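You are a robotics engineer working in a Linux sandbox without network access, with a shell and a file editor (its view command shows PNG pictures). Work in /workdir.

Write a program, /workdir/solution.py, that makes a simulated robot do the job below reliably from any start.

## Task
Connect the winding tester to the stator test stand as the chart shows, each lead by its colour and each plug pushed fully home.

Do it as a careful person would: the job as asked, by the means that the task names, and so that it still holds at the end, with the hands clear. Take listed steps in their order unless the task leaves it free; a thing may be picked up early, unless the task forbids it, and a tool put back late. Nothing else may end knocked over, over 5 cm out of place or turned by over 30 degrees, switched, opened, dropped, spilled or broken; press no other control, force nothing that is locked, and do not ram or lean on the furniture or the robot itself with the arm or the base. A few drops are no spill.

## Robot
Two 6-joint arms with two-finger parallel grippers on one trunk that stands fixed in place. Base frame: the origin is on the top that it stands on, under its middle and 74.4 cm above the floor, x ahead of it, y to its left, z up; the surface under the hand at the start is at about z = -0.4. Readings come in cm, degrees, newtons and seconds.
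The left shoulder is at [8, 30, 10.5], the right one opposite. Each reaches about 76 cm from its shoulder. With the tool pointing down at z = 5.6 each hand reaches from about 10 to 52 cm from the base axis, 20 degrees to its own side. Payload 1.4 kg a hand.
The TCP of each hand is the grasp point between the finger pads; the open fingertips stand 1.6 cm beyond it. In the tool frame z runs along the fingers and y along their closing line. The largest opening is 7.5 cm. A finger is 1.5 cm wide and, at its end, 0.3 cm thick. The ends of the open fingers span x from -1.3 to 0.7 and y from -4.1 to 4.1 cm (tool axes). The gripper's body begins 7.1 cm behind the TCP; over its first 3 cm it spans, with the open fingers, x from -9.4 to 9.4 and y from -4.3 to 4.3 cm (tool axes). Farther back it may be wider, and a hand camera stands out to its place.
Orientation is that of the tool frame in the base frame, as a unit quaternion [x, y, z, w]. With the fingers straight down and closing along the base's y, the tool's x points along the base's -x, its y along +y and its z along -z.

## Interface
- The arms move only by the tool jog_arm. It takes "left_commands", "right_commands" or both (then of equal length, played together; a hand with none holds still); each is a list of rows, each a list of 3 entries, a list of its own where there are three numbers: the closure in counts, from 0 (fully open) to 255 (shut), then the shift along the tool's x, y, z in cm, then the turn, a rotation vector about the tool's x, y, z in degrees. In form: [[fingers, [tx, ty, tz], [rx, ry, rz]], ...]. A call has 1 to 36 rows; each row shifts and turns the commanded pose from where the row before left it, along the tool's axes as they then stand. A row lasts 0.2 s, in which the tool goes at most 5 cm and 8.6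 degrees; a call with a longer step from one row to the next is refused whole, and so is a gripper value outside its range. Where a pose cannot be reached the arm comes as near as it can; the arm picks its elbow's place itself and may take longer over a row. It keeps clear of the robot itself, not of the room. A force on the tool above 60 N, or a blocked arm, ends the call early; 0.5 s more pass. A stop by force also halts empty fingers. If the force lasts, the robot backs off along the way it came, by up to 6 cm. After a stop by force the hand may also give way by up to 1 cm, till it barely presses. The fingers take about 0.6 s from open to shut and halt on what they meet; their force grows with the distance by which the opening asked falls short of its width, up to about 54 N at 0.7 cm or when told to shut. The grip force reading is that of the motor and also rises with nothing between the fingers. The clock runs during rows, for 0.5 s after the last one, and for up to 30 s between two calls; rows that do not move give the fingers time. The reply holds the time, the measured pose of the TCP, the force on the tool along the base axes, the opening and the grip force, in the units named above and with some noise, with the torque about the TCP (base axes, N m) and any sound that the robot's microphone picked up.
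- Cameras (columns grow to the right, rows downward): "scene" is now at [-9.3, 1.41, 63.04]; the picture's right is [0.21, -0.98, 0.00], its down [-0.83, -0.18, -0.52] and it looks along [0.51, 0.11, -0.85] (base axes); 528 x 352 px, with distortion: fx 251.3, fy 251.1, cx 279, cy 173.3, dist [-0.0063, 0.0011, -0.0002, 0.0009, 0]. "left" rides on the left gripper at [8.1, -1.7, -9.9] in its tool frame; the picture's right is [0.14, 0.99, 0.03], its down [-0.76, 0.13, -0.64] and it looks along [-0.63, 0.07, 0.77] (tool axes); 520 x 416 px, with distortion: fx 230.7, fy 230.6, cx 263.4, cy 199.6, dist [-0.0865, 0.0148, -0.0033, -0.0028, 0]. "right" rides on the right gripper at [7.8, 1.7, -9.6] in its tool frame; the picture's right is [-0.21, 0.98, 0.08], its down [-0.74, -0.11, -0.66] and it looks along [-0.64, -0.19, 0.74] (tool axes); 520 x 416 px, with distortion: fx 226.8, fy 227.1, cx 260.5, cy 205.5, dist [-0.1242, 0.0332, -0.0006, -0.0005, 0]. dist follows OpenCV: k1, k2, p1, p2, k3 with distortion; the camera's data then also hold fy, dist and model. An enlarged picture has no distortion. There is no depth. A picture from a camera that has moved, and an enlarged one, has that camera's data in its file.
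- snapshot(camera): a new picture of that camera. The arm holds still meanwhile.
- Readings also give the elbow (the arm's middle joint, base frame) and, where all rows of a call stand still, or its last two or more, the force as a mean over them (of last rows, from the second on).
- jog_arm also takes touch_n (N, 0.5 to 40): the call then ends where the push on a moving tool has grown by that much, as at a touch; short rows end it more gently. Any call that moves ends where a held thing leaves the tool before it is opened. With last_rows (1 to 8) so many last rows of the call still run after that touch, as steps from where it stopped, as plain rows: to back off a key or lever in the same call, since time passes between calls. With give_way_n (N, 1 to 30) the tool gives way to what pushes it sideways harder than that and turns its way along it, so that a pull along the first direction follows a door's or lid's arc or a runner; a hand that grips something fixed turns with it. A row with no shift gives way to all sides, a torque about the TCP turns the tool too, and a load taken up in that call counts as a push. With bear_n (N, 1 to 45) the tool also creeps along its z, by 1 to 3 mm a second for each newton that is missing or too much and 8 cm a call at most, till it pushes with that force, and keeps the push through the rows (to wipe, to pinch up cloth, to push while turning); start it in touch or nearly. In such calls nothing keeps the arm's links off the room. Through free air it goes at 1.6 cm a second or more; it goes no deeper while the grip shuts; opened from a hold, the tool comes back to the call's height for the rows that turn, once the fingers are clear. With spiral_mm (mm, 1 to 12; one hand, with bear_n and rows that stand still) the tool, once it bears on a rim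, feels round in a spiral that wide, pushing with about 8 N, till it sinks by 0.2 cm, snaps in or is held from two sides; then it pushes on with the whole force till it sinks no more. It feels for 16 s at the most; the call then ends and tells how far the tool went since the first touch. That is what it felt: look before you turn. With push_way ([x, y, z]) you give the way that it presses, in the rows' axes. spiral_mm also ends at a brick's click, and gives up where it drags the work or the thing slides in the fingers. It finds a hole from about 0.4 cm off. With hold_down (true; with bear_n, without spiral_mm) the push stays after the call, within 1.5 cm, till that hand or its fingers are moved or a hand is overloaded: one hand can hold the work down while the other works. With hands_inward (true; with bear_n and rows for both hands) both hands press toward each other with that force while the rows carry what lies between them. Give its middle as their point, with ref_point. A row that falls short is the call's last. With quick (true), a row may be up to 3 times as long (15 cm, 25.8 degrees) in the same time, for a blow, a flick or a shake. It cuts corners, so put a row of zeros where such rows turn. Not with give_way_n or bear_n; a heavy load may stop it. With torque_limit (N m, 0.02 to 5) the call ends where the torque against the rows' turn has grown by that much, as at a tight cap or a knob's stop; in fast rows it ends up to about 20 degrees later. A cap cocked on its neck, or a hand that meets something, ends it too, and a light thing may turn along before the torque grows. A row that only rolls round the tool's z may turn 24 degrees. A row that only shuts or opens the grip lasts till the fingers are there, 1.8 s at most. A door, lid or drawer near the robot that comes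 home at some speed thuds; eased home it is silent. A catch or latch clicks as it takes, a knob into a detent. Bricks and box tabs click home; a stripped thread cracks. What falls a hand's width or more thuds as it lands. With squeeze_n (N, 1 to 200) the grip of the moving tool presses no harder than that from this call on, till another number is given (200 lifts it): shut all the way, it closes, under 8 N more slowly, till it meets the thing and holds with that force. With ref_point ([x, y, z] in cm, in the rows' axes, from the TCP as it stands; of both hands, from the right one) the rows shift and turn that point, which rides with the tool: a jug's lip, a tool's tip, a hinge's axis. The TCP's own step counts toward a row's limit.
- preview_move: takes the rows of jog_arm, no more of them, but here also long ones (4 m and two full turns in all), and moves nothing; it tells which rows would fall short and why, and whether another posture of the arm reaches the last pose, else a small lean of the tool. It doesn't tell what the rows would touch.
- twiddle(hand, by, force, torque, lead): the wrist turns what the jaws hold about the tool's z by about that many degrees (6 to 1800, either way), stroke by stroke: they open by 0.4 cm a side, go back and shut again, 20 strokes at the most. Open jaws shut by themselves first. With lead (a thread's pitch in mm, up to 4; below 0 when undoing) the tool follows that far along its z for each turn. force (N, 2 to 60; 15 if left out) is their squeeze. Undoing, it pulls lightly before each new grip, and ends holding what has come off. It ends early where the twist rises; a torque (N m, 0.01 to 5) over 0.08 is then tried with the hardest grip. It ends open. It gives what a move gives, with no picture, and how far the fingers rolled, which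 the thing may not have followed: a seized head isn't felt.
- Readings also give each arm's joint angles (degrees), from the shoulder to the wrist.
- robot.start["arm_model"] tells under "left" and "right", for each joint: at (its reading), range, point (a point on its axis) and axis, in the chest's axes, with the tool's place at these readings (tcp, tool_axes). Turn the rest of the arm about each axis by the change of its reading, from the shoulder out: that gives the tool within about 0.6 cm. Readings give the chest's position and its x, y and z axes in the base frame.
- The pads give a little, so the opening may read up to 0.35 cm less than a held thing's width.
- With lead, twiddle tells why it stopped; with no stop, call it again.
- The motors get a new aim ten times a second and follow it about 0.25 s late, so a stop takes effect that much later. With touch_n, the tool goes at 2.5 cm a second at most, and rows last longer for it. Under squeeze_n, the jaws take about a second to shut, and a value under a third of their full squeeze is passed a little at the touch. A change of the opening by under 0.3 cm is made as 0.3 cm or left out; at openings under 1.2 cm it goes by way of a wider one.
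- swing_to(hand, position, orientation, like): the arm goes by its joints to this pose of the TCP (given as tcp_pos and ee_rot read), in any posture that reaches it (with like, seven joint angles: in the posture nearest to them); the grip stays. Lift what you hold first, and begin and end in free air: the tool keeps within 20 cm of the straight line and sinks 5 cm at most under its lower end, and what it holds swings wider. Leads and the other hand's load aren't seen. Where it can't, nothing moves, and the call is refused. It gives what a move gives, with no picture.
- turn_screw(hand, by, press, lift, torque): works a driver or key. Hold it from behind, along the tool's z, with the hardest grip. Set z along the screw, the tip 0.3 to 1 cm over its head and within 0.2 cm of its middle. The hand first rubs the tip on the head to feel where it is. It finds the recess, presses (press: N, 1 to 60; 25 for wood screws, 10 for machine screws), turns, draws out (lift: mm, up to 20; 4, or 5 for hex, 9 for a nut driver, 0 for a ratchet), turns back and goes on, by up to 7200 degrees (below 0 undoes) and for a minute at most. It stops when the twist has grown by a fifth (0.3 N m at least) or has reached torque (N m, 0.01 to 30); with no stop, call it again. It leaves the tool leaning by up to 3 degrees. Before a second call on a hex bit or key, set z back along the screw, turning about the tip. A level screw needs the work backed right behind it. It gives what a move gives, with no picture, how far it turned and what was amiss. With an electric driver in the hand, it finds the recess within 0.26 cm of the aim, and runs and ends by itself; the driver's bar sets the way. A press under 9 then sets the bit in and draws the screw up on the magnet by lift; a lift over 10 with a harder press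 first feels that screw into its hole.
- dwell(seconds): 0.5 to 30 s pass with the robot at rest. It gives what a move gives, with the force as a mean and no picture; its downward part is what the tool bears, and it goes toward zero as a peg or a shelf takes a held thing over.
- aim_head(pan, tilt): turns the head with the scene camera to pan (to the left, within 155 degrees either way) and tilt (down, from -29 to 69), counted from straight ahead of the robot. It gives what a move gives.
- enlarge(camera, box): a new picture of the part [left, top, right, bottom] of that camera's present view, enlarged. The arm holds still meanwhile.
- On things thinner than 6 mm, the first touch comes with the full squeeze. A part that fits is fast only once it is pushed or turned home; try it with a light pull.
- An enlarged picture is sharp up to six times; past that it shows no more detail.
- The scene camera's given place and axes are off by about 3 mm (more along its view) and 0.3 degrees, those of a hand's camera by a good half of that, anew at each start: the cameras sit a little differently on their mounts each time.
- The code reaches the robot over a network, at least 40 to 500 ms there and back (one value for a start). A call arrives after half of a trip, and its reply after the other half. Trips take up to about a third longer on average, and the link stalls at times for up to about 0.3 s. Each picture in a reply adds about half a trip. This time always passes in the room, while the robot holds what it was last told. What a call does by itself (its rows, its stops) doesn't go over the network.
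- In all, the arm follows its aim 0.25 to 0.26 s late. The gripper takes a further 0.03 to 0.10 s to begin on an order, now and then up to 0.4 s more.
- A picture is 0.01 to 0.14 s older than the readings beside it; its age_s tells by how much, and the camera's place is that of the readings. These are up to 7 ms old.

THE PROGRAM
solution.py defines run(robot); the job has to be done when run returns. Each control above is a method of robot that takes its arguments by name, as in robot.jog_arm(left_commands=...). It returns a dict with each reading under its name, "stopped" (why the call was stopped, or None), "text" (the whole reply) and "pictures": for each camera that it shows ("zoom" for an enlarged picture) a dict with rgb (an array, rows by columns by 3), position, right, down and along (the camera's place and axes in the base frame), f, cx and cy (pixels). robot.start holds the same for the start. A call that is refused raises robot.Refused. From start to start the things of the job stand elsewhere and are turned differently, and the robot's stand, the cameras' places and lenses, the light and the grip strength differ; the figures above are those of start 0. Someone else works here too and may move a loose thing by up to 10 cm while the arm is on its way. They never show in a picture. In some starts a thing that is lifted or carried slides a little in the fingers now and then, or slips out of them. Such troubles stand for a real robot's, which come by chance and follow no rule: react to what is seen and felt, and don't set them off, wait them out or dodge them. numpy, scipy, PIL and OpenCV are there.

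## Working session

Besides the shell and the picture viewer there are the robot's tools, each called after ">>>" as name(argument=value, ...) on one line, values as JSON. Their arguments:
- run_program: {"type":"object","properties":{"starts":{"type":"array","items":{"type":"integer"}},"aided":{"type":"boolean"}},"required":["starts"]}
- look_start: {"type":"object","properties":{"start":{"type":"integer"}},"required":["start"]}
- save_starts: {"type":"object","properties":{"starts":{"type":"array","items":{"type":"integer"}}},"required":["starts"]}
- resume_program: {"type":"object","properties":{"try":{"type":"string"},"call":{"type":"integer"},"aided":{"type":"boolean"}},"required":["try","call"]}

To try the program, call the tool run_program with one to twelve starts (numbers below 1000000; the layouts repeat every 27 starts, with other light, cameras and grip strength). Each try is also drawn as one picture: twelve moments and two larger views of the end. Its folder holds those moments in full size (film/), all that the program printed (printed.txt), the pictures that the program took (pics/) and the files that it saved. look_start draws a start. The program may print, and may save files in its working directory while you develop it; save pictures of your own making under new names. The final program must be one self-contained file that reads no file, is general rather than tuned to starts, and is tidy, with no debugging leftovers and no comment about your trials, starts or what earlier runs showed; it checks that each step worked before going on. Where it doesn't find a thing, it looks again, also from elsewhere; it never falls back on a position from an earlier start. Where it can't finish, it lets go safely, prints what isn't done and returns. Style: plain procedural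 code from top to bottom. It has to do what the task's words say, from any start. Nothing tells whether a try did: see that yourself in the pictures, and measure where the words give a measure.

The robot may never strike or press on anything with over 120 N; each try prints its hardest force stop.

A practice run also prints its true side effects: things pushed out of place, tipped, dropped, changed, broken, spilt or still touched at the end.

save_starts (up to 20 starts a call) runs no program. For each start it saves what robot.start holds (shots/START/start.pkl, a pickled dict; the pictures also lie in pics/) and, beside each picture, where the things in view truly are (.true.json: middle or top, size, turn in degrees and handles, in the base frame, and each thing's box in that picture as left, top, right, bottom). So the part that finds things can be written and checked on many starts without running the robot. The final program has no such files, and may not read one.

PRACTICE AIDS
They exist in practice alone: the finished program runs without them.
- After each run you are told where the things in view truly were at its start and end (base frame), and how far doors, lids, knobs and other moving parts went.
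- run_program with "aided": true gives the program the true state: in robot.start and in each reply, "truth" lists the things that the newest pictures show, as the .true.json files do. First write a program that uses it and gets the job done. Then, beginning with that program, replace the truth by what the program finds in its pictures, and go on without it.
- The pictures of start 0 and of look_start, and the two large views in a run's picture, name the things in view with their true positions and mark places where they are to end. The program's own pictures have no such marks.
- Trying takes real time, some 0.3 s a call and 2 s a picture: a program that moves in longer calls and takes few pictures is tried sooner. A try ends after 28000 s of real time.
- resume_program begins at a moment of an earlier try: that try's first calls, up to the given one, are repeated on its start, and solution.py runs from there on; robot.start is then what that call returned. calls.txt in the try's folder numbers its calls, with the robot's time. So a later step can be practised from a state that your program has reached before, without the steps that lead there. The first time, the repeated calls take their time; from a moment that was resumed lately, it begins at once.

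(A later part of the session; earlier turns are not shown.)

```bash
cd /workdir; cat parts/90_job.py
```

```text
# ---------------------------------------------------------------- the job

def standing_out(cell, device, colour, view):
    """How far a plug stands out of its socket in a view of the panel, or None if it isn't there."""
    home = socket_places(device)[device["sockets"][colour]] - [PLUG_HALF[0] * cell["scale"], 0, 0], np.eye(3)
    pose, quality = max((fit_plug(cell, view, colour, shifted(home, [-out, 0, 0]), [0.4, 0.03, 0.01, 8, 0.5, 0.5], 0.2,
                                  front=0.3) for out in (0.0, 0.5, 1.0)), key=lambda fit: fit[1])
    note("seat", device["kind"], colour, device["plugged"][colour], home[0][0] - pose[0][0], quality)  #DBG
    return home[0][0] - pose[0][0] if quality > 0.12 else None


def look_round(cell):
    """With the hands out of the way, sees where the devices and the leads now are. Gives a view of each panel."""
    for hand in HANDS:
        park(cell, hand)
    views = [follow_device(cell, device) for device in cell["devices"].values()]
    map_leads(cell)
    return views


def check_seats(cell):
    """Looks at the plugs that have snapped home and doubts those that no longer look it."""
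    for device, view in zip(cell["devices"].values(), look_round(cell)):
        for colour, state in device["plugged"].items() if view else ():
            out = standing_out(cell, device, colour, view)
            if state == "home" and (loose_plugs(cell, colour, 1, 1.55) if out is None else out > 0.4):
                note("!! DOUBT", colour, device["kind"], out)  #DBG
                device["plugged"][colour] = "doubted"


def stand_astray(cell):
    poses = cell["devices"]["stand"]["pose"], cell["stand_place"]
    return straying(*(nudge(pose, [DEVICE_DEPTH / 2, 0, 0, 0, 0, 0]) for pose in poses)) > ASTRAY


def put_back(cell):
    """Takes the stand by its stator and draws it back to where it stood."""
    stand = cell["devices"]["stand"]
    holds = {hand: stator_hold(cell, hand, (-10, 0, 10, 20)) for hand in HANDS}
    hand = max(HANDS, key=lambda each: holds[each][0])
    arm, hold = cell[hand], holds[hand][1]
    note("== BACK", hand, bool(hold), gap(stand["pose"], cell["stand_place"])[[0, 1, 5]].round(1))  #DBG
    if not hold:
        return
    if take_hold(cell, hand, hold):
        tool = tool_pose(cell, hand)
        change = gap(tool, chain(cell["stand_place"], chain(invert(stand["pose"]), tool))) * [1, 1, 0, 0, 0, 1]
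        goals = [(tool[0] + share * change[:3], turn(share * change[3:]) @ tool[1]) for share in (1, 0.7, 0.4, 0)]
        path, room = solve(arm["fitted"], goals)
        goal, joints = goals[np.argmax(room > 0)], path[np.argmax(room > 0)]
        for _ in range(8):
            aim = arm["aim"] + 0.7 * (joints - read_joints(cell, hand))
            aim = np.clip(aim, joints - PULLING_LAG, joints + PULLING_LAG)
            if straying(tool_pose(cell, hand), goal) < 0.7 or not drive(cell, hand, [aim], 0.4, rest=2):
                break
            note("backing", gap(tool_pose(cell, hand), goal), arm["aim"] - read_joints(cell, hand))  #DBG
    leave_hold(cell, hand, hold)
    look_round(cell)
    note("!! back", gap(stand["pose"], cell["stand_place"])[[0, 1, 5]].round(1))  #DBG


def open_devices(cell, colour):
    """The devices that still lack this lead, from left to right."""
    return sorted((device for device in cell["devices"].values() if colour not in device["plugged"]),
                  key=lambda device: -device["pose"][0][1])


def unfinished(cell, colour):
    return [device for device in cell["devices"].values() if device["plugged"].get(colour) not in ("home", "proved")]


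def hanging_loop(cell, colour):
    """Points along the loop in which a lead will lie once it is connected, and its slack."""
    first, last = (socket_pose(device, colour, device["pose"]) for device in cell["devices"].values())
    slack = CABLE_LENGTH - np.linalg.norm(first[0] - last[0])
    out, share = [-12 - slack / 2, 0, 0], np.linspace(0, 1, 40)
    weights = np.stack([(1 - share) ** 3, 3 * share * (1 - share) ** 2, 3 * share ** 2 * (1 - share), share ** 3], -1)
    return weights @ [first[0], place(first, out), place(last, out), last[0]], slack


def next_lead(cell, setbacks, layings):
    """The lead to go on with: a begun one first, then one near the devices whose loop buries no loose plugs."""
    left = [colour for colour in COLOURS if unfinished(cell, colour) and setbacks[colour] < MOST_SETBACKS]
    plugs = {colour: [pose[0] for _, pose in likely_plugs(cell, colour)[:len(open_devices(cell, colour))]]
             for colour in left}

    def buries(colour, other):
        loop, _ = hanging_loop(cell, colour)
        return sum(np.exp(-np.sum((loop - plug)[:, :2] ** 2, axis=1).min() / 20) for plug in plugs[other])

    def rank(colour):
        count = len(open_devices(cell, colour))
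        ahead = max((place(invert(device["pose"]), plug)[0] + plug[0]
                     for plug in plugs[colour] for device in cell["devices"].values()), default=0)
        harm = sum(buries(colour, other) - buries(other, colour) for other in left)
        return (setbacks[colour] // (6 if count == 1 else 3), count, not layings[colour],
                harm - ahead / 50 - hanging_loop(cell, colour)[1] / 40)

    return min(left, key=rank, default=None)


def plan_end(cell, device, colour, plug):
    """Merit, picking hand, grip and plugging hand for one end of a lead. The grip is None for the plugging grip."""
    plugger = plugging_hand(cell, device, colour)
    if ready_to_plug(cell, plugger, colour, plug):
        return np.inf, plugger, None, plugger
    return *(choose_grip(cell, [plugger, OTHER[plugger]], colour, plug) or (-np.inf, None, None)), plugger


def advance_lead(cell, colour, layings):
    """Plugs one end of a lead in, or lays it ready for that. False if neither came off."""
    for device in unfinished(cell, colour):
        if colour in device["plugged"]:
            return press_again(cell, plugging_hand(cell, device, colour), device, colour)
    devices = open_devices(cell, colour)
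    plugs = sorted(seek_plugs(cell, colour, len(devices)), key=lambda plug: -plug[0][1])
    if len(plugs) < len(devices):
        devices = [min(devices, key=lambda device: abs(device["pose"][0][1] - plug[0][1])) for plug in plugs]
    plans = [(*plan_end(cell, device, colour, plug), device, plug) for device, plug in zip(devices, plugs)]
    _, hand, grip, plugger, device, plug = max(plans, key=lambda plan: plan[0], default=[None] * 6)
    if not hand:
        note("!! no way", colour, len(plugs))  #DBG
        tug_lead(cell, colour)
        return False
    note("== PLUG", colour, device["kind"], hand, plugger, "direct" if not grip else "flip" if grip[1][1, 1] < 0 else "fwd")  #DBG
    done = False
    plug = take(cell, hand, colour, plug, grip or plugging_grip(cell))
    if plug:
        slip_out(cell, hand, colour, plug)
    if plug and lift(cell, hand):
        spots = free_spots(cell, colour, plug)
        spring = np.sign(heading(plug[1][:, 0])) * min(20 + 12 * layings[colour], 50)
        usable = hand == plugger and holds_plug(cell, hand, SQUARELY) and cell[hand]["held"][1][1, 1] > 0
        spot = usable and grip and choose_spot(cell, hand, spots, hand, [plugging_grip(cell)], 0)
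        if not usable or grip and not spot:
            layings[colour] += 1
            done = lay_ready(cell, hand, spots, plugger, spring) and layings[colour] < 3
        elif not grip or set_down(cell, hand, spot) and tip_back(cell, hand, colour) and lift(cell, hand):
            layings[colour] = 0
            done = plug_in(cell, hand, device, colour)
            if cell[hand]["held"] and holds_plug(cell, hand):
                lay_ready(cell, hand, spots, plugger, spring)
    let_go(cell, hand)
    return done


def learn_work_place(cell):
    """Finds the devices, reads the chart and learns where the hands truly are. Tells what is amiss, or None."""
    if not survey_devices(cell):
        return "the tester and the test stand were not both found"
    if not read_chart(cell):
        return "the chart could not be read"
    for hand in HANDS:
        cell[hand]["sightings"] = []
        placed = calibrate(cell, hand) or calibrate(cell, hand)
        park(cell, hand)
        if not placed:
            return f"the {hand} hand's camera did not find the panels"
    return None


def free_leads(cell):
    """Draws out any lead that a device stands on. True if there was one, so that the device now stands otherwise."""
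    for count in range(4):
        look_round(cell)
        pinned = pinned_lead(cell)
        if not pinned or count == 3:
            return count > 0
        pull_free(cell, *pinned)


def connect_leads(cell):
    """Goes from lead to lead, with a look round after each step, till all are home or none can be helped."""
    setbacks, layings, returns = dict.fromkeys(COLOURS, 0), dict.fromkeys(COLOURS, 0), 0
    for _ in range(MOST_STEPS):
        look_round(cell)
        if stand_astray(cell) and returns < 4:
            put_back(cell)
            returns += 1
        if not next_lead(cell, setbacks, layings):
            check_seats(cell)
        colour = next_lead(cell, setbacks, layings)
        if checkpoint(cell) or sum(setbacks.values()) > 22: break  #DBG
        if not colour:
            break
        if not advance_lead(cell, colour, layings):
            note("SETBACK", colour)  #DBG
            setbacks[colour] += 1
            if setbacks[colour] % 3 == 0 and open_devices(cell, colour):
                look_round(cell)
                tug_lead(cell, colour)
        elif not layings[colour]:
            for hand in HANDS:
                cell[hand]["tried"] = []


def run(robot):
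    cell = {"robot": robot, "reply": robot.start, "table": BENCH_LEVEL, "devices": {}, "snaps": 0,
            "lenses": {camera: as_view(picture) for camera, picture in robot.start["pictures"].items()}}
    for hand in HANDS:
        cell[hand] = new_arm(robot.start, hand)
    for hand in HANDS:
        park(cell, hand)
    try:
        amiss = learn_work_place(cell) or free_leads(cell) and learn_work_place(cell)
        if not amiss:
            connect_leads(cell)
    except robot.Refused as refusal:
        amiss = f"the robot refused a call ({refusal})"
    for hand in HANDS:
        let_go(cell, hand)
        park(cell, hand)
    if amiss:
        print(f"Not done: the tester is not connected to the stand, because {amiss}.")
    for colour in COLOURS:
        for device in unfinished(cell, colour):
            print(f"Not done: the {colour} lead is not home in the {device['kind']}.")
```

```bash
cd /workdir; cat parts/60_handling.py
```

```text
# ---------------------------------------------------------------- picking up and laying down
# A grip is the tool's pose in the frame of a plug that lies on the bench.

def grip_pose(cell, axes, along=0.0):
    """The grip whose pads lie that far ahead of their place for plugging, with the fingertips clear of the bench."""
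    tips = np.array([FINGER_CORNER + [-x, side * (PICK_OPENING / 2 + 0.3), 0]
                     for x in (0, FINGER_SLOPE[1][0]) for side in (-1, 1)]) @ axes.T
    x, _, z = PLUGGING_PAD - axes @ PAD
    height = max(z, 0.05 - tips[:, 2].min())
    return np.array([x + along, -tips[:, 1].mean(), height - PLUG_HALF[2] * cell["scale"]]), axes


def plugging_grip(cell):
    """Leaning back so far that the gripper stays behind the plug's front."""
    return grip_pose(cell, hand_axes(0, PLUGGING_TILT))


def ease(cell, hand, tools):
    """For each pose of the tool, from 0 to 1, how easily the hand gets there; below 0 if it doesn't."""
    joints, room = solve(cell[hand]["fitted"], tools)
    return np.minimum(np.minimum((room - 3) / 12, (clearance(cell, hand, joints, PICK_OPENING) - 0.3) / 1.5), 1)


def times_tried(cell, hand, tools):
    """For each pose of the tool, how often the hand has gone there for a plug since the last one went home."""
    return np.array([sum(np.linalg.norm(tool[0] - tried[0]) < 3 and np.trace(tool[1].T @ tried[1]) > 2.88
                         for tried in cell[hand]["tried"]) for tool in tools])


def meets_body(cell, hand, tool):
    """Whether the robot would stop the hand short of this pose, to keep it off its own body."""
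    arm = cell[hand]
    rows = rows_through(arm, solve(arm["fitted"], [raised(tool, HOVER), shifted(tool, [-0.5, 0, -0.3])])[0])
    text = cell["robot"].preview_move(**{f"{hand}_commands": rows})["text"]
    if "every" not in text: note("preview", text)  #DBG
    return bool(re.search(r"row 2: [^;)]*body", text))


def ready_to_plug(cell, hand, colour, plug):
    """Whether the hand can take the plug with the plugging grip where it lies."""
    tool = chain(plug, plugging_grip(cell))
    note("ready?", ease(cell, hand, [tool, shifted(tool, HOVER * UP)]), room_round(cell, colour, plug))  #DBG
    return (room_round(cell, colour, plug) > 0.4 and ease(cell, hand, [tool, shifted(tool, HOVER * UP)]).min() > 0.2
            and not times_tried(cell, hand, [tool])[0] and not meets_body(cell, hand, tool))


def choose_grip(cell, hands, colour, plug):
    """Merit, hand and grip of the best way to pick a plug up, rather with the first of the hands; or None."""
    styles = np.array(list(itertools.product((0, 180), (-28, -14, 0, 14, 28, 42), (-24, -12, 0, 12, 24),
                                             (-0.4, 0, 0.3))))
    grips = [grip_pose(cell, hand_axes(flip, tilt, lean), along) for flip, tilt, lean, along in styles]
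    tools = [chain(plug, grip) for grip in grips]
    fingers = np.array(list(itertools.product((-0.6, -0.2, 0.2), (-1.5, -1.1, 0, 1.1, 1.5), [0])))
    spots = place(plug, fingers + np.outer(styles[:, 3], [1, 0, 0])[:, None])
    room = sample(room_on_bench(cell, colour), map_pixels(spots))
    merits = 2 * np.minimum(room, 0.4).mean(1) - np.abs(styles - [0, 14, 0, 0.3]) @ [0.008, 0.012, 0.04, 0.2]
    options = []
    for hand in hands:
        easy = np.minimum(ease(cell, hand, tools), ease(cell, hand, [raised(tool, HOVER) for tool in tools]))
        options += [(merit + each - 1.5 * (hand != hands[0]), hand, grip)
                    for merit, each, grip in zip(merits - times_tried(cell, hand, tools), easy, grips) if each > 0]
    while options:
        merit, hand, grip = max(options, key=lambda option: option[0])
        note("grip", merit, hand, styles[[g is grip for g in grips]])  #DBG
        if not meets_body(cell, hand, chain(plug, grip)):
            return merit, hand, grip
        options = [option for option in options if option[1] != hand or np.trace(option[2][1].T @ grip[1]) < 2.95]
    return None


def raised(tool, height):
    """The tool drawn up from a plug, without brushing it sideways."""
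    across = tool[1][:, 1]
    return shifted(tool, height * unit(UP - across[2] * across))


def free_spots(cell, colour, plug):
    """Poses for laying a plug down, as positions and axes, and how awkward each is.

    A plug that is pushed straight back along its cable would throw it into a loop."""
    grid = np.array(list(itertools.product(np.arange(18, 42, 2), np.arange(-42, 43, 2), np.arange(-90, 91, 15))))
    positions, axes = np.c_[grid[:, :2], np.full(len(grid), plug[0][2])], turn(np.outer(grid[:, 2], UP))
    around = np.array(list(itertools.product(np.arange(-3, 3.1), (-1.2, 0, 1.2), [0])))
    around = positions[:, None] + around @ axes.transpose(0, 2, 1)
    free = np.minimum(sample(room_on_bench(cell, colour), map_pixels(around)), room_at(cell, around) - 2).min(1)
    tail_shifts = positions - 8 * axes[:, :, 0] - place(plug, [-8, 0, 0])
    pulled, straight = tail_shifts @ plug[1][:, 0], np.maximum(axes[:, :, 0] @ plug[1][:, 0], 0)
    cost = (2 * np.maximum(2 - free, 0) ** 2 + 0.008 * np.abs(wrap(grid[:, 2] - heading(plug[1][:, 0])))
            + 0.08 * np.linalg.norm(tail_shifts, axis=1) + 0.1 * np.maximum(pulled, 0)
            + 0.2 * np.maximum(-pulled - 5, 0) * straight)
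    for device in cell["devices"].values():
        for other in device["plugged"]:
            anchor = place(socket_pose(device, other, device["pose"]), [-6, 0, 0])
            cost += np.maximum(8 - np.linalg.norm(positions - anchor, axis=1), 0)
            if other == colour:
                span = np.linalg.norm(positions - 4 * axes[:, :, 0] - anchor, axis=1)
                cost += np.maximum(span - 0.82 * CABLE_LENGTH * cell["scale"], 0) ** 2
    return positions, axes, cost


def choose_spot(cell, hand, spots, taker, grips, spring):
    """The least awkward spot where this hand can lay its plug and the taker can use one of the grips, or None.

    The cable may turn the plug by spring degrees once it is let go."""
    positions, axes, cost = spots
    for part in np.array_split(np.argsort(cost)[:np.sum(cost < cost.min() + 9)], 8):
        poses = list(zip(positions[part], axes[part]))
        if not poses:
            break
        laying = [ease(cell, hand, [shifted(chain(pose, invert(cell[hand]["held"])), rise * UP) for pose in poses])
                  for rise in (0, HOVER)]
        taking = [[ease(cell, taker, [chain(nudge(pose, [0, 0, 0, 0, 0, yaw]), grip) for pose in poses])
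                   for yaw in {0, spring}] for grip in grips]
        easy = (np.minimum(np.min(laying, axis=0) + 0.25, np.max(taking, axis=0).min(0))
                - times_tried(cell, taker, [chain(pose, grips[0]) for pose in poses]))
        if easy.max() > 0.4:
            best = np.where(easy > 0.4, cost[part] - easy, np.inf).argmin()
            note("spot", poses[best][0], heading(poses[best][1][:, 0]), cost[part][best], easy[best])  #DBG
            return poses[best]
    note("!! NO SPOT")  #DBG
    return None


def sight_plug(cell, hand, colour, guess, search):
    """The pose of a lying plug in the hand camera's picture, or None. It may be rolled, or propped up at its tail."""
    view = close_up(cell, hand, guess[0], 6 + 3 * search)
    doubt = [0.4 + search / 2, 0.4 + search / 2, 0.3, 12, 3, 3 + 5 * search]
    found, best, off = None, 0.4, 7.5 * search
    for roll, slope, yaw in ((0, 0, 0), (30, 0, 0), (-30, 0, 0), (0, 0, off), (0, 0, -off), (0, off, 0)):
        propped = shifted(upright(guess), np.radians(slope) * PLUG_HALF[0] * UP)
        lying = nudge(propped, [0, 0, 0, roll_of(guess), slope, 0])
        pose, quality = fit_plug(cell, view, colour, lying, doubt, search, (roll, 0, yaw))
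        note("sight", colour, search, roll, slope or yaw, "off", chain(invert(lying), pose)[0], turn_vector(level(guess)[1].T @ pose[1]), quality)  #DBG
        merit = quality - 0.3 * max(abs(pose[0][2] - lying[0][2]) - 0.4, 0) - 0.05 * any((roll, slope, yaw))
        if merit > best:
            if slope: note("!! sloped", search)  #DBG
            found, best = pose, merit
        if best > 0.75:
            break
    return chain(found, HALF_TURN) if found and search > 1 and turned_round(view, colour, found) else found


def holds_plug(cell, hand, wider=BY_EDGES):
    """Whether the fingers stand as wide as one plug, or at most so much wider."""
    return -0.3 < cell["reply"][f"{hand}_width"] - 2 * PLUG_HALF[1] * cell["scale"] < wider


def record_grip(cell, hand, plug):
    """Records how a plug that lies between the fingers sits in the hand once they have squared it up."""
    position, axes = chain(invert(tool_pose(cell, hand)), plug)
    ahead, left = unit(axes[:, 0] * [1, 0, 1]), np.array([0, np.sign(axes[1, 1]), 0])
    cell[hand]["held"] = position * [1, 0, 1], np.array([ahead, left, np.cross(ahead, left)]).T
    note("rel", place(invert((position, axes)), PAD), np.degrees(np.arcsin(ahead[2])), cell["reply"][hand + "_contact_force"])  #DBG


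def feels_plug(cell, hand):
    """Shuts the fingers gently and tells whether they find a plug square between them, and nothing else."""
    set_fingers(cell, hand, 0.0, GENTLE_SQUEEZE)
    note("gentle", cell["reply"][hand + "_width"] - 2 * PLUG_HALF[1] * cell["scale"], cell["reply"][hand + "_grip_force"])  #DBG
    return holds_plug(cell, hand, SQUARELY)


def room_round(cell, colour, plug):
    """How far other leads keep from a lying plug and the places of the fingers beside it."""
    around = place(plug, list(itertools.product(np.arange(-2, 2.1, 0.5), np.arange(-1.5, 1.6, 0.5), [0])))
    return sample(room_on_bench(cell, colour), map_pixels(around)).min()


def midway(arm):
    """How far along the tool's y the hand's camera sees the middle between the fingers."""
    return np.median(arm["middles"] or [0.0])


def tool_on(cell, hand, plug, planned, grip):
    """The tool's pose for a grip. As far as the arm can, it follows the plug's slope and most of its roll."""
    lean = np.degrees(np.arctan(grip[1][2, 1] / grip[1][1, 1]))
    askew = roll_of(plug) and wrap(4 * (roll_of(plug) - lean)) / 4
    roll = np.sign(askew) * np.clip(abs(askew) - 8, 0, 24)
    poses = [shifted(nudge(upright(plug), [0, 0, 0, each, 0, 0]), 0.012 * abs(each) * UP)
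             for each in (roll, roll / 2, 0)]
    tools = [nudge(chain(pose, grip), [0, -midway(cell[hand]), 0, 0, 0, 0]) for pose in poses + [(plug[0], planned[1])]]
    if roll: note("!! rolled", round(roll_of(plug)), round(roll), np.r_[ease(cell, hand, tools[:3]) > 0, True].argmax())  #DBG
    return tools[np.r_[ease(cell, hand, tools[:3]) > 0, True].argmax()]


def grasp(cell, hand, colour, guess, planned, grip):
    """From close by, brings the fingers round a plug and shuts them. Tells where it lies, or None if they missed it.

    Among other leads they go gently, and higher up if they seem to have caught a cable with the plug."""
    arm = cell[hand]
    plug = sight_plug(cell, hand, colour, guess, 0.8) or guess
    crowded = room_round(cell, colour, plug) < 0.3
    for rise in (0.0, 0.4):
        around = raised(tool_on(cell, hand, plug, planned, grip), rise)
        if not glide(cell, hand, around, 0.7, within=0.12) or held_back(cell, hand):
            return None
        plug = sight_plug(cell, hand, colour, plug, 0.5) or plug
        if rise or not crowded or feels_plug(cell, hand) or cell["reply"][f"{hand}_width"] < 1.0:
            break
        note("!! wide", round(cell["reply"][hand + "_width"] - 2 * PLUG_HALF[1] * cell["scale"], 2))  #DBG
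        set_fingers(cell, hand, PICK_OPENING)
    record_grip(cell, hand, plug)
    set_fingers(cell, hand, 0.0, FIRM_SQUEEZE if crowded else FULL_SQUEEZE)
    if not holds_plug(cell, hand, WITH_CABLE if crowded else BY_EDGES):
        note("TAKE FAILED", cell["reply"][hand + "_width"])  #DBG
        snapshot(cell, hand)  #DBG
        arm["held"] = None
    return arm["held"] and upright(plug)


def take(cell, hand, colour, planned, grip):
    """Goes to a plug and grips it. Tells where it lies, or None if it isn't in the hand."""
    arm = cell[hand]
    arm["tried"].append(chain(planned, grip))
    arm["opening"] = PICK_OPENING + 1.0
    if not travel(cell, hand, raised(chain(planned, grip), HOVER)):
        return None
    plug = sight_plug(cell, hand, colour, planned, 2.0)
    if plug and plug[1][:, 0] @ planned[1][:, 0] < 0:
        note("!! reversed")  #DBG
        planned, grip = chain(planned, HALF_TURN), chain(HALF_TURN, grip)
    if not plug or not glide(cell, hand, raised(tool_on(cell, hand, plug, planned, grip), 2.4), within=0.15):
        note("TAKE FAILED", "unseen")  #DBG
        return None
    arm["opening"] = PICK_OPENING
    return grasp(cell, hand, colour, plug, planned, grip)


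def slip_out(cell, hand, colour, plug):
    """Draws a gripped plug lengthwise from under any cable that lies across it."""
    along = np.arange(-4.0, 3.6, 0.2)
    crossed = along[sample(room_on_bench(cell, colour), map_pixels(place(plug, np.outer(along, [1, 0, 0])))) < 0.3]
    if len(crossed):
        tool = tool_pose(cell, hand)
        fingers = place(invert(plug), place(tool, FINGER_CORNER * UP))[0]
        way = crossed[crossed > fingers].min() - 5.5 if crossed.max() > fingers else crossed.max() + 6.0
        note("!! slip", round(way, 1))  #DBG
        goal = shifted(tool, plug[1] @ [way, 0, 0.3])
        if ease(cell, hand, [goal])[0] > 0:
            glide(cell, hand, goal)


def lift(cell, hand):
    """Draws the gripped plug up from the bench and takes a full grip. False if it isn't in the hand then."""
    risen = glide(cell, hand, raised(tool_pose(cell, hand), HOVER))
    return risen and set_fingers(cell, hand, 0.0) and holds_plug(cell, hand)


def set_down(cell, hand, spot):
    """Carries the plug to a spot on the bench and keeps hold of it."""
    goal = chain(spot, invert(cell[hand]["held"]))
    return (travel(cell, hand, shifted(goal, HOVER * UP), 2.5) and glide(cell, hand, goal, 1.0)
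            and holds_plug(cell, hand))


def tip_back(cell, hand, colour):
    """Changes to the plugging grip: the lightly shut pads turn on the plug, then part a little to let it lie flat."""
    arm, tool = cell[hand], tool_pose(cell, hand)
    plug = level(chain(tool, arm["held"]))
    tilt = np.degrees(np.arcsin(tool[1][:, 2] @ plug[1][:, 0]))
    pad = np.r_[place(tool, PAD)[:2], cell["table"] + PLUGGING_PAD[2]]
    turned = [plug[1] @ hand_axes(0, each) for each in np.linspace(tilt, PLUGGING_TILT, 5)]
    path, room = solve(arm["fitted"], [(pad - axes @ PAD, axes) for axes in turned])
    if room[-1] < 0:
        return False
    path = path[room >= 0]
    ways = np.clip(np.diff(path, axis=0, prepend=path[:1]) / 0.3, -1, 1)
    aims = [strained(arm, joints, PAD, plug[1] @ [1.0, 0, -4], way) for joints, way in zip(path, ways)]
    tipped = jog(cell, hand, 3 * [arm["aim"]], squeeze_n=1) and drive(cell, hand, aims, 1.2, rest=1)
    note("pivot", tilt, room.min(), "pad", (place(tool_pose(cell, hand), PAD) - pad) @ plug[1], "grip", cell["reply"][hand + "_grip_force"], cell["reply"][hand + "_width"])  #DBG
    relax(cell, hand)
    set_fingers(cell, hand, cell["reply"][f"{hand}_width"] + 0.25)
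    note("parted", arm["opening"], cell["reply"][hand + "_width"], cell["reply"][hand + "_grip_force"])  #DBG
    set_fingers(cell, hand, 0.0)
    along = place(invert(arm["held"]), PAD)[0]
    middle = np.r_[place(tool_pose(cell, hand), PAD)[:2], lying_height(cell)] - along * plug[1][:, 0]
    record_grip(cell, hand, (middle, plug[1]))
    return tipped and measure_held(cell, hand, colour)


def lay_ready(cell, hand, spots, taker, spring):
    """Carries the plug to one of the spots from which the taker can plug it in. False if it didn't get there."""
    spot = choose_spot(cell, hand, spots, taker, [plugging_grip(cell), grip_pose(cell, hand_axes(0, 14))], spring)
    note("!! laid")  #DBG
    return spot and set_down(cell, hand, spot)


def let_go(cell, hand):
    """Lays whatever the hand holds on the bench below it, opens the fingers and draws them up."""
    arm = cell[hand]
    if arm["held"] and cell["reply"][f"{hand}_width"] > 0.5:
        plug = chain(tool_pose(cell, hand), arm["held"])
        backs = np.outer(np.arange(12), [-1, 0, 0])
        below = plug[0] * [1, 1, 0] + (lying_height(cell) + 0.3) * UP + backs
        best = np.minimum(room_at(cell, below), 7).argmax()
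        glide(cell, hand, shifted(tool_pose(cell, hand), backs[best]))
        glide(cell, hand, shifted(tool_pose(cell, hand), (below[best] - plug[0]) * UP), 1.0)
    if arm["opening"] < PICK_OPENING:
        set_fingers(cell, hand, PICK_OPENING)
    arm["held"] = None
    if tool_pose(cell, hand)[0][2] < cell["table"] + HOVER:
        glide(cell, hand, raised(tool_pose(cell, hand), HOVER))
```

```bash
cd /workdir; cat parts/40_arms.py
```

```text
# ---------------------------------------------------------------- the arms
# Each arm has the maker's model, in which rows are commanded, and a fitted one,
# which tells where the hand truly is among the things that the head camera has seen.

def read_pose(reply, hand):
    return np.array(reply[f"{hand}_tcp_pos"], float), Rotation.from_quat(reply[f"{hand}_ee_rot"]).as_matrix()


def new_arm(start, hand):
    given = start["arm_model"][hand]
    chest = np.array(start["chest position"], float), np.array(start["chest axes"], float).T
    moving = np.linalg.norm(given["axis"], axis=1) > 0.5
    tool = np.array(given["tcp"], float), Rotation.from_matrix(np.transpose(given["tool_axes"])).as_matrix()
    model = {"at": np.array(given["at"])[moving], "range": np.array(given["range"])[moving],
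             "points": place(chest, given["point"])[moving],
             "axes": unit(np.array(given["axis"])[moving] @ chest[1].T), "tool": chain(chest, tool)}
    model["range"][2, 0] = STRAIGHT_ELBOW
    return {"model": model, "fitted": model, "moving": moving, "sightings": [],
            "mount": chain(invert(read_pose(start, hand)), as_view(start["pictures"][hand])["pose"]),
            "aim": model["at"], "lead": np.outer([-1, 1], FRICTION), "gauged": False,
            "opening": FULL_OPENING, "held": None, "roll": 0.0, "most_lag": SNAG_LAG, "tried": [], "middles": []}


def link_frames(model, joints):
    """For rows of joint angles: the tool's poses, and each joint's places and axes."""
    joints = np.atleast_2d(joints)
    position, axes = np.zeros((len(joints), 3)), np.eye(3)
    anchors, hinges = [], []
    for axis, point, angles in zip(model["axes"], model["points"], (joints - model["at"]).T):
        anchors.append(position + axes @ point)
        axes = axes @ turn(np.outer(angles, axis))
        hinges.append(axes @ axis)
        position = anchors[-1] - axes @ point
    return chain((position, axes), model["tool"]), np.array(anchors), np.array(hinges)


def forward(model, joints):
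    """For rows of joint angles: the tool's positions, its axes, and their change with each joint."""
    (position, axes), anchors, hinges = link_frames(model, joints)
    shifts = np.radians(np.cross(hinges, position - anchors))
    return position, axes, np.concatenate([shifts, hinges], -1).transpose(1, 2, 0)


def pose_at(model, joints):
    position, axes, _ = forward(model, joints)
    return position[0], axes[0]


def solve(model, poses):
    """Joint angles for a list of tool poses, and how many degrees each keeps from the joints' limits."""
    positions, axes = np.array([pose[0] for pose in poses]), np.array([pose[1] for pose in poses])
    joints = np.tile(model["at"], (len(poses), 1))
    low, high = model["range"].T
    for _ in range(30):
        position, turned, rates = forward(model, joints)
        error = np.c_[positions - position, turn_vector(axes @ turned.transpose(0, 2, 1))]
        if np.abs(error).max() < 1e-3:
            break
        back = rates.transpose(0, 2, 1)
        step = np.linalg.solve(back @ rates + 1e-4 * np.eye(6), back @ error[..., None])[..., 0]
        joints = joints + step / np.maximum(np.abs(step).max(1, keepdims=True) / 20, 1)
        joints = np.c_[np.clip(joints, low, high)[:, :5], wrap(joints[:, 5])]
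    room = np.minimum(joints - low, high - joints).min(1)
    return joints, np.where(np.abs(error).max(1) < 0.05, room, -90.0)


def read_joints(cell, hand):
    """The joint readings, sharpened by the finer reading of the tool's position."""
    arm = cell[hand]
    joints = np.array(cell["reply"][f"{hand}_joint angles"], float)[arm["moving"]]
    position, _, rates = forward(arm["model"], joints)
    return joints + np.linalg.pinv(rates[0, :3]) @ (read_pose(cell["reply"], hand)[0] - position[0])


def tool_pose(cell, hand):
    return pose_at(cell[hand]["fitted"], read_joints(cell, hand))


def hand_axes(yaw, tilt, lean=0.0):
    """Fingers down, their sloping side facing yaw, their tips swung forward by tilt and leftward by lean."""
    return turn([0, 0, yaw]) @ turn([lean, 0, 0]) @ turn([0, 180 - tilt, 0])


def add_sighting(cell, hand, camera):
    """Refits the arm's model to one more sighting of where its camera truly is."""
    arm = cell[hand]
    arm["sightings"].append((read_joints(cell, hand), chain(camera, invert(arm["mount"]))))
    joints, tools = zip(*arm["sightings"])

    def fitted(errors):
        model, shift = arm["model"], errors[6:9]
        return {**model, "at": model["at"] - errors[:6], "points": model["points"] + shift,
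                "tool": nudge((model["tool"][0] + shift, model["tool"][1]), errors[9:])}

    def misfit(errors):
        position, axes, _ = forward(fitted(errors), joints)
        shifts = np.array([tool[0] for tool in tools]) - position
        turns = turn_vector(np.array([tool[1] for tool in tools]) @ axes.transpose(0, 2, 1))
        return np.r_[np.arcsinh(np.r_[shifts / 0.15, turns / 0.4]).ravel(), errors / ARM_DOUBT]

    fit = least_squares(misfit, np.zeros(15))
    note("arm fit", hand, fit.x, fit.cost)  #DBG
    arm["fitted"] = fitted(fit.x)


def rows_through(arm, aims):
    poses = list(zip(*forward(arm["model"], [arm["aim"], *aims])[:2]))
    closure = round(255 * (1 - arm["opening"] / FULL_OPENING))
    steps = [chain(invert(before), after) for before, after in zip(poses, poses[1:])]
    return [[closure, shift.round(6).tolist(), turn_vector(axes).round(6).tolist()] for shift, axes in steps]


def jog(cell, hand, aims, **options):
    """Gives the arm these aims, one a row. False if the robot refused, stopped it or let it fall short."""
    arm = cell[hand]
    for first in range(0, len(aims), 36):
        part = aims[first:first + 36]
        try:
            reply = cell["reply"] = cell["robot"].jog_arm(**{f"{hand}_commands": rows_through(arm, part)}, **options)
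        except cell["robot"].Refused:
            note("!! REFUSED")  #DBG
            return False
        cell["snaps"] += "snap" in str(reply.get("heard"))
        for l in [l for l in reply["text"].splitlines() if not l.startswith(("left_", "right_", "chest", "head", "time", "stops so")) and "allow a turn" not in l and "so far" not in l]: note("SAYS", l)  #DBG
        short = re.search(r"out of reach.*?row (\d+)", reply["text"])
        if reply["stopped"]:
            note("STOPPED", hand, reply["stopped"])  #DBG
            for each in HANDS:
                cell[each].update(aim=read_joints(cell, each), gauged=False)
            return False
        if short:
            arm.update(aim=np.mean([arm["aim"], *part][int(short[1]) - 1:int(short[1]) + 1], axis=0), gauged=False)
            return False
        arm["aim"] = part[-1]
    note("    drive", hand[0], len(aims), "q", read_joints(cell, hand).round(), "lead", aims[-1] - read_joints(cell, hand), "tcp", reply[hand + "_tcp_pos"], "F", reply[hand + "_contact_force"], "w", reply[hand + "_width"])  #DBG
    return True


def paced(arm, path, pace):
    """Aims, pace cm apart, that lead from the present one through these joint angles."""
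    aims = []
    for first, last in zip([arm["aim"], *path], path):
        position, axes, _ = forward(arm["model"], np.linspace(first, last, 60))
        turns = np.linalg.norm(turn_vector(axes[1:] @ axes[:-1].transpose(0, 2, 1)), axis=1)
        cost = np.r_[0, np.cumsum(np.maximum(np.linalg.norm(np.diff(position, axis=0), axis=1) / pace,
                                             turns / min(7.5, 3 * pace)) + 1e-9)]
        marks = np.linspace(0, cost[-1], int(np.ceil(cost[-1])) + 1)[1:]
        aims.extend(first + np.outer(np.interp(marks, cost, np.linspace(0, 1, 60)), last - first))
    return aims


def drive(cell, hand, path, pace=3.0, rest=0):
    """Leads the arm's aim through these joint angles and rests some rows. False if the robot stopped it."""
    aims = [cell[hand]["aim"], *paced(cell[hand], path, pace)]
    return jog(cell, hand, aims[1:] + aims[-1:] * rest)


def held_back(cell, hand):
    """Whether a joint trails its aim by much more than its friction."""
    return np.abs(cell[hand]["aim"] - read_joints(cell, hand)).max() > cell[hand]["most_lag"]


def carry(cell, hand, path, pace):
    """Like drive, in short stages. Where the lead holds the hand back, the hand gives way and stops."""
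    arm = cell[hand]
    aims = [arm["aim"], *paced(arm, path, pace)]
    stage = max(round(4.5 / pace), 2)
    for first in range(1, len(aims), stage):
        if not jog(cell, hand, aims[first:first + stage]):
            return False
        if held_back(cell, hand):
            note("!! SNAG", (arm["aim"] - read_joints(cell, hand)).round())  #DBG
            jog(cell, hand, aims[max(first - stage - 1, 0):first + stage][::-1])
            return False
    return True


def set_fingers(cell, hand, opening, squeeze=FULL_SQUEEZE):
    """Opens or shuts the fingers and tells the width that they come to."""
    cell[hand]["opening"] = opening
    jog(cell, hand, 4 * [cell[hand]["aim"]], squeeze_n=squeeze)
    return cell["reply"][f"{hand}_width"]


def leads(arm, ways):
    """How far the aim has to run ahead of each joint that is to turn this way (-1, 0 or 1)."""
    return arm["lead"].mean(0) + ways * (arm["lead"][1] - arm["lead"][0]) / 2


def strained(arm, joints, point, force, ways=0):
    """The aim beyond these joint angles that makes a point of the tool bear on something with this force."""
    _, axes, rates = forward(arm["fitted"], joints)
    beyond = rates[0].T @ np.r_[np.degrees(force), np.cross(axes[0] @ point, force)] / 100 / STIFFNESS
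    beyond /= max(np.abs(beyond).max() / MOST_STRAIN, np.linalg.norm(rates[0, :3] @ beyond) / MOST_GIVE, 1)
    return np.clip(joints + beyond + leads(arm, ways), *(arm["model"]["range"] + [1, -1]).T)


def relax(cell, hand, share=1.0, pace=2.0):
    """Brings the arm's aim back to where the arm is, or by a share of the way there."""
    arm = cell[hand]
    at_ease = read_joints(cell, hand) + leads(arm, 0)
    return drive(cell, hand, [arm["aim"] + share * (at_ease - arm["aim"])], pace, rest=1)


def move(cell, hand, path, pace=3.0):
    """Like drive, but makes up for the joints' friction."""
    corners = np.array([read_joints(cell, hand), *path])
    ways = np.clip(np.diff(corners, axis=0) / 0.3, -1, 1)
    aims = corners + leads(cell[hand], 0.85 * np.r_[ways[:1], ways])
    return carry(cell, hand, aims, pace) if cell[hand]["held"] else drive(cell, hand, aims, pace, rest=2)


def settle(cell, hand, goal, within, free):
    """Creeps up on these joint angles till no joint leaves the tool off by more than within cm.

    What is left over in free air tells the joints' friction in this posture."""
    arm = cell[hand]
    levers = np.maximum(np.linalg.norm(forward(arm["model"], goal)[2][0, :3], axis=0), 0.1)
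    for _ in range(2):
        before = read_joints(cell, hand)
        ways = np.sign(goal - before) * (np.abs(goal - before) * levers > within)
        if not ways.any():
            break
        aim = np.where(ways, goal, before) + leads(arm, ways)
        if not drive(cell, hand, [before + leads(arm, 0), aim], rest=3):
            break
        ahead = aim - read_joints(cell, hand)
        note("  settle", hand, goal - before, "->", goal - read_joints(cell, hand), "lead", ahead)  #DBG
        for row, way in enumerate((-1, 1)):
            learnt = np.clip(ahead, way * FRICTION - 1.0, way * FRICTION + 1.0)
            arm["lead"][row] += np.where(free & (ways == way), 0.8 * (learnt - arm["lead"][row]), 0)


def gauge(cell, hand):
    """Rocks all joints in free air to learn their friction and where the robot's aim lies."""
    arm = cell[hand]
    middle, rock = arm["aim"], 4.0 * np.array([1, 1, -1, 1, 1, 1])
    behind = []
    for way in (1, -1):
        if not drive(cell, hand, [middle - way * rock / 2, middle + way * rock], pace=1.0, rest=3):
            return
        behind.append(arm["aim"] - read_joints(cell, hand))
    arm.update(aim=arm["aim"] - np.mean(behind, axis=0), gauged=True,
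               lead=np.outer([-1, 1], np.abs(behind[0] - behind[1]) / 2))
    note("gauge", hand, np.mean(behind, axis=0), arm["lead"][1])  #DBG


# ---------------------------------------------------------------- keeping clear

def hand_cloud(arm, opening):
    """Points on the fingers, the gripper's body, its motor and its camera, in the tool's frame."""
    points = []
    for up in np.arange(0, 6.7, 1.1):
        ahead = np.interp(up, *FINGER_SLOPE)
        points += [(FINGER_CORNER[0] - along, side * (opening / 2 + 0.3 + 0.33 * up), FINGER_CORNER[2] - up)
                   for along in (0, ahead / 2, ahead) for side in (-1, 1)]
    points += itertools.product((-9.4, -6, -3, 0), (-4.6, 0, 4.6), (-5.5, -9.5))
    points += [(3.3 * x - 4.4, 3.3 * y, z) for x, y in circle(6) for z in (-14, -20)]
    points += list(place(arm["mount"], list(itertools.product((-1.6, 1.6), (-1.6, 1.6), (0, -2.6)))))
    return np.array(points, float)


def on_device(device, points):
    """Where points lie that are given in nominal sizes, from the middle of the panel's lower edge."""
    return place(device["pose"], (np.asarray(points) - SOCKET_HEIGHT * UP) * device["scale"])


def device_boxes(device):
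    """Boxes (pose, low corner, high corner) that hold a device and the plugs in it."""
    boxes = [([front, -width / 2, 0], [rear, width / 2, top]) for front, rear, width, top in BLOCKS[device["kind"]]]
    for colour in device["plugged"]:
        socket = np.array([0, (2 - device["sockets"][colour]) * SOCKET_PITCH, SOCKET_HEIGHT])
        boxes.append((socket - PLUG_HALF * [2, 1, 1], socket + PLUG_HALF * [0, 1, 1]))
    return [(device["pose"], *((np.array(box) - SOCKET_HEIGHT * UP) * device["scale"])) for box in boxes]


def box_distance(box, points):
    local = place(invert(box[0]), points)
    beyond = np.maximum(box[1] - local, local - box[2])
    return np.linalg.norm(np.maximum(beyond, 0), axis=-1) + np.minimum(beyond.max(-1), 0)


def room_at(cell, points):
    """How far points are from the devices, the trunk and the arms' feet."""
    distances = [box_distance(box, points) for device in cell["devices"].values() for box in device_boxes(device)]
    distances.append(np.linalg.norm(points[..., :2], axis=-1) - 7.0)
    for hand in HANDS:
        foot = cell[hand]["model"]["points"][0]
        distances.append(np.maximum(np.linalg.norm((points - foot)[..., :2], axis=-1) - 6.5, points[..., 2] - 16))
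    return np.min(distances, axis=0)


def arm_cloud(arm, joints, opening):
    """For rows of joint angles, balls (centres and radii) that stand for the links, the hand and its plug."""
    (position, axes), anchors, hinges = link_frames(arm["fitted"], joints)
    cloud = hand_cloud(arm, opening)
    if arm["held"]:
        cloud = np.r_[cloud, place(arm["held"], [[PLUG_HALF[0] + PIN_LENGTH, 0, 0]])]
    wrist_motor = anchors[4] + 2.8 * hinges[4] * np.sign((anchors[4] - anchors[5])[0] @ hinges[4, 0])
    links = np.concatenate([np.linspace(anchors[2], anchors[3], 8), anchors[4:], [wrist_motor]]).transpose(1, 0, 2)
    return (np.concatenate([position[:, None] + cloud @ axes.transpose(0, 2, 1), links], axis=1),
            np.r_[np.zeros(len(cloud)), np.linspace(6.5, 4.0, 8), 4.0, 4.0, 4.4])


def present_cloud(cell, hand):
    return arm_cloud(cell[hand], read_joints(cell, hand), cell[hand]["opening"])


def clearance(cell, hand, joints, opening):
    """For rows of joint angles, how near the arm and its plug come to anything but the bench."""
    centres, radii = arm_cloud(cell[hand], joints, opening)
    beside = present_cloud(cell, OTHER[hand])
    return np.minimum((room_at(cell, centres) - radii).min(1), cloud_gap((centres, radii), beside))


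def cloud_gap(moving, standing):
    """For each posture of one arm, how near it comes to any of the other's, allowing for the gaps between balls."""
    others, radii = standing[0].reshape(-1, 3), np.tile(standing[1], len(standing[0]))
    return np.array([(cdist(centres, others) - moving[1][:, None] - radii).min() - 2.0 for centres in moving[0]])


def shifted(pose, shift):
    return pose[0] + shift, pose[1]


def routes(arm, now, goal):
    """Ways, each through a few joint angles, to a pose of the tool: over rising heights, then with the shoulder raised.

    A held plug goes over the cables, so that its pin doesn't scoop one up."""
    here = pose_at(arm["fitted"], now)
    for rise, back in ((4 if arm["held"] else 0, 0), (3, 0), (2, 4), (7, 0), (6, 7), (12, 0), (12, 7), (18, 0)):
        top = min(here[0][2], goal[0][2]) + rise
        vias = [shifted(pose, [-back, 0, max(top - pose[0][2], 0)]) for pose in (here, goal)] if rise else []
        path, room = solve(arm["fitted"], vias + [goal])
        if room.min() >= 0:
            yield path
    for first, last in itertools.product((6, 13, 0, 20), repeat=2) if room[-1] >= 0 else ():
        yield np.array([now, path[-1], path[-1]]) - np.outer([first, last, 0], np.eye(6)[1])


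def travel(cell, hand, goal, pace=3.5):
    """Takes the tool to a pose, on the first way that is tight only near its ends. False if it didn't get there."""
    arm, now = cell[hand], read_joints(cell, hand)
    best = -np.inf, None
    for path in routes(arm, now, goal):
        fine = np.concatenate([np.linspace(first, last, 60) for first, last in zip([now, *path], path)])
        clear, points = clearance(cell, hand, fine, arm["opening"]), forward(arm["fitted"], fine)[0]
        needed = (clear[[0, -1]] + 0.3 * np.maximum(cdist(points, points[[0, -1]]) - 6, 0)).min(1)
        spare = min((clear - np.minimum(needed, 2.5)).min(),
                    points[:, 2].min() - min(cell["table"] + 6, *points[[0, -1], 2]))
        if spare > best[0]:
            best = spare, path
        if spare > -0.3:
            break
    note("  travel", hand, best[0], best[1] is not None and (best[1][0] - now).round(), goal[0])  #DBG
    return best[0] > -2.5 and move(cell, hand, best[1], pace)


def glide(cell, hand, goal, pace=1.5, within=None):
    """Takes the tool to a pose in a straight line. False if it didn't get there."""
    here = tool_pose(cell, hand)
    change = gap(here, goal)
    count = int(max(np.linalg.norm(change[:3]) / 5, np.linalg.norm(change[3:]) / 10)) + 1
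    path, room = solve(cell[hand]["fitted"], [(here[0] + share * change[:3], turn(share * change[3:]) @ here[1])
                                              for share in np.arange(1, count + 1) / count])
    if room.min() < 0 or not move(cell, hand, path, pace):
        return False
    if within:
        settle(cell, hand, path[-1], within, goal[0][2] > cell["table"] + 3)
    return True


def park(cell, hand):
    """Takes a hand up and out of the head camera's view of the work."""
    goal = np.array(PARKED) * [1, SIDE[hand], 1], hand_axes(30 * SIDE[hand], 35)
    if np.linalg.norm(tool_pose(cell, hand)[0] - goal[0]) > 5:
        travel(cell, hand, goal, 4.5)
    if not cell[hand]["gauged"]:
        gauge(cell, hand)
```

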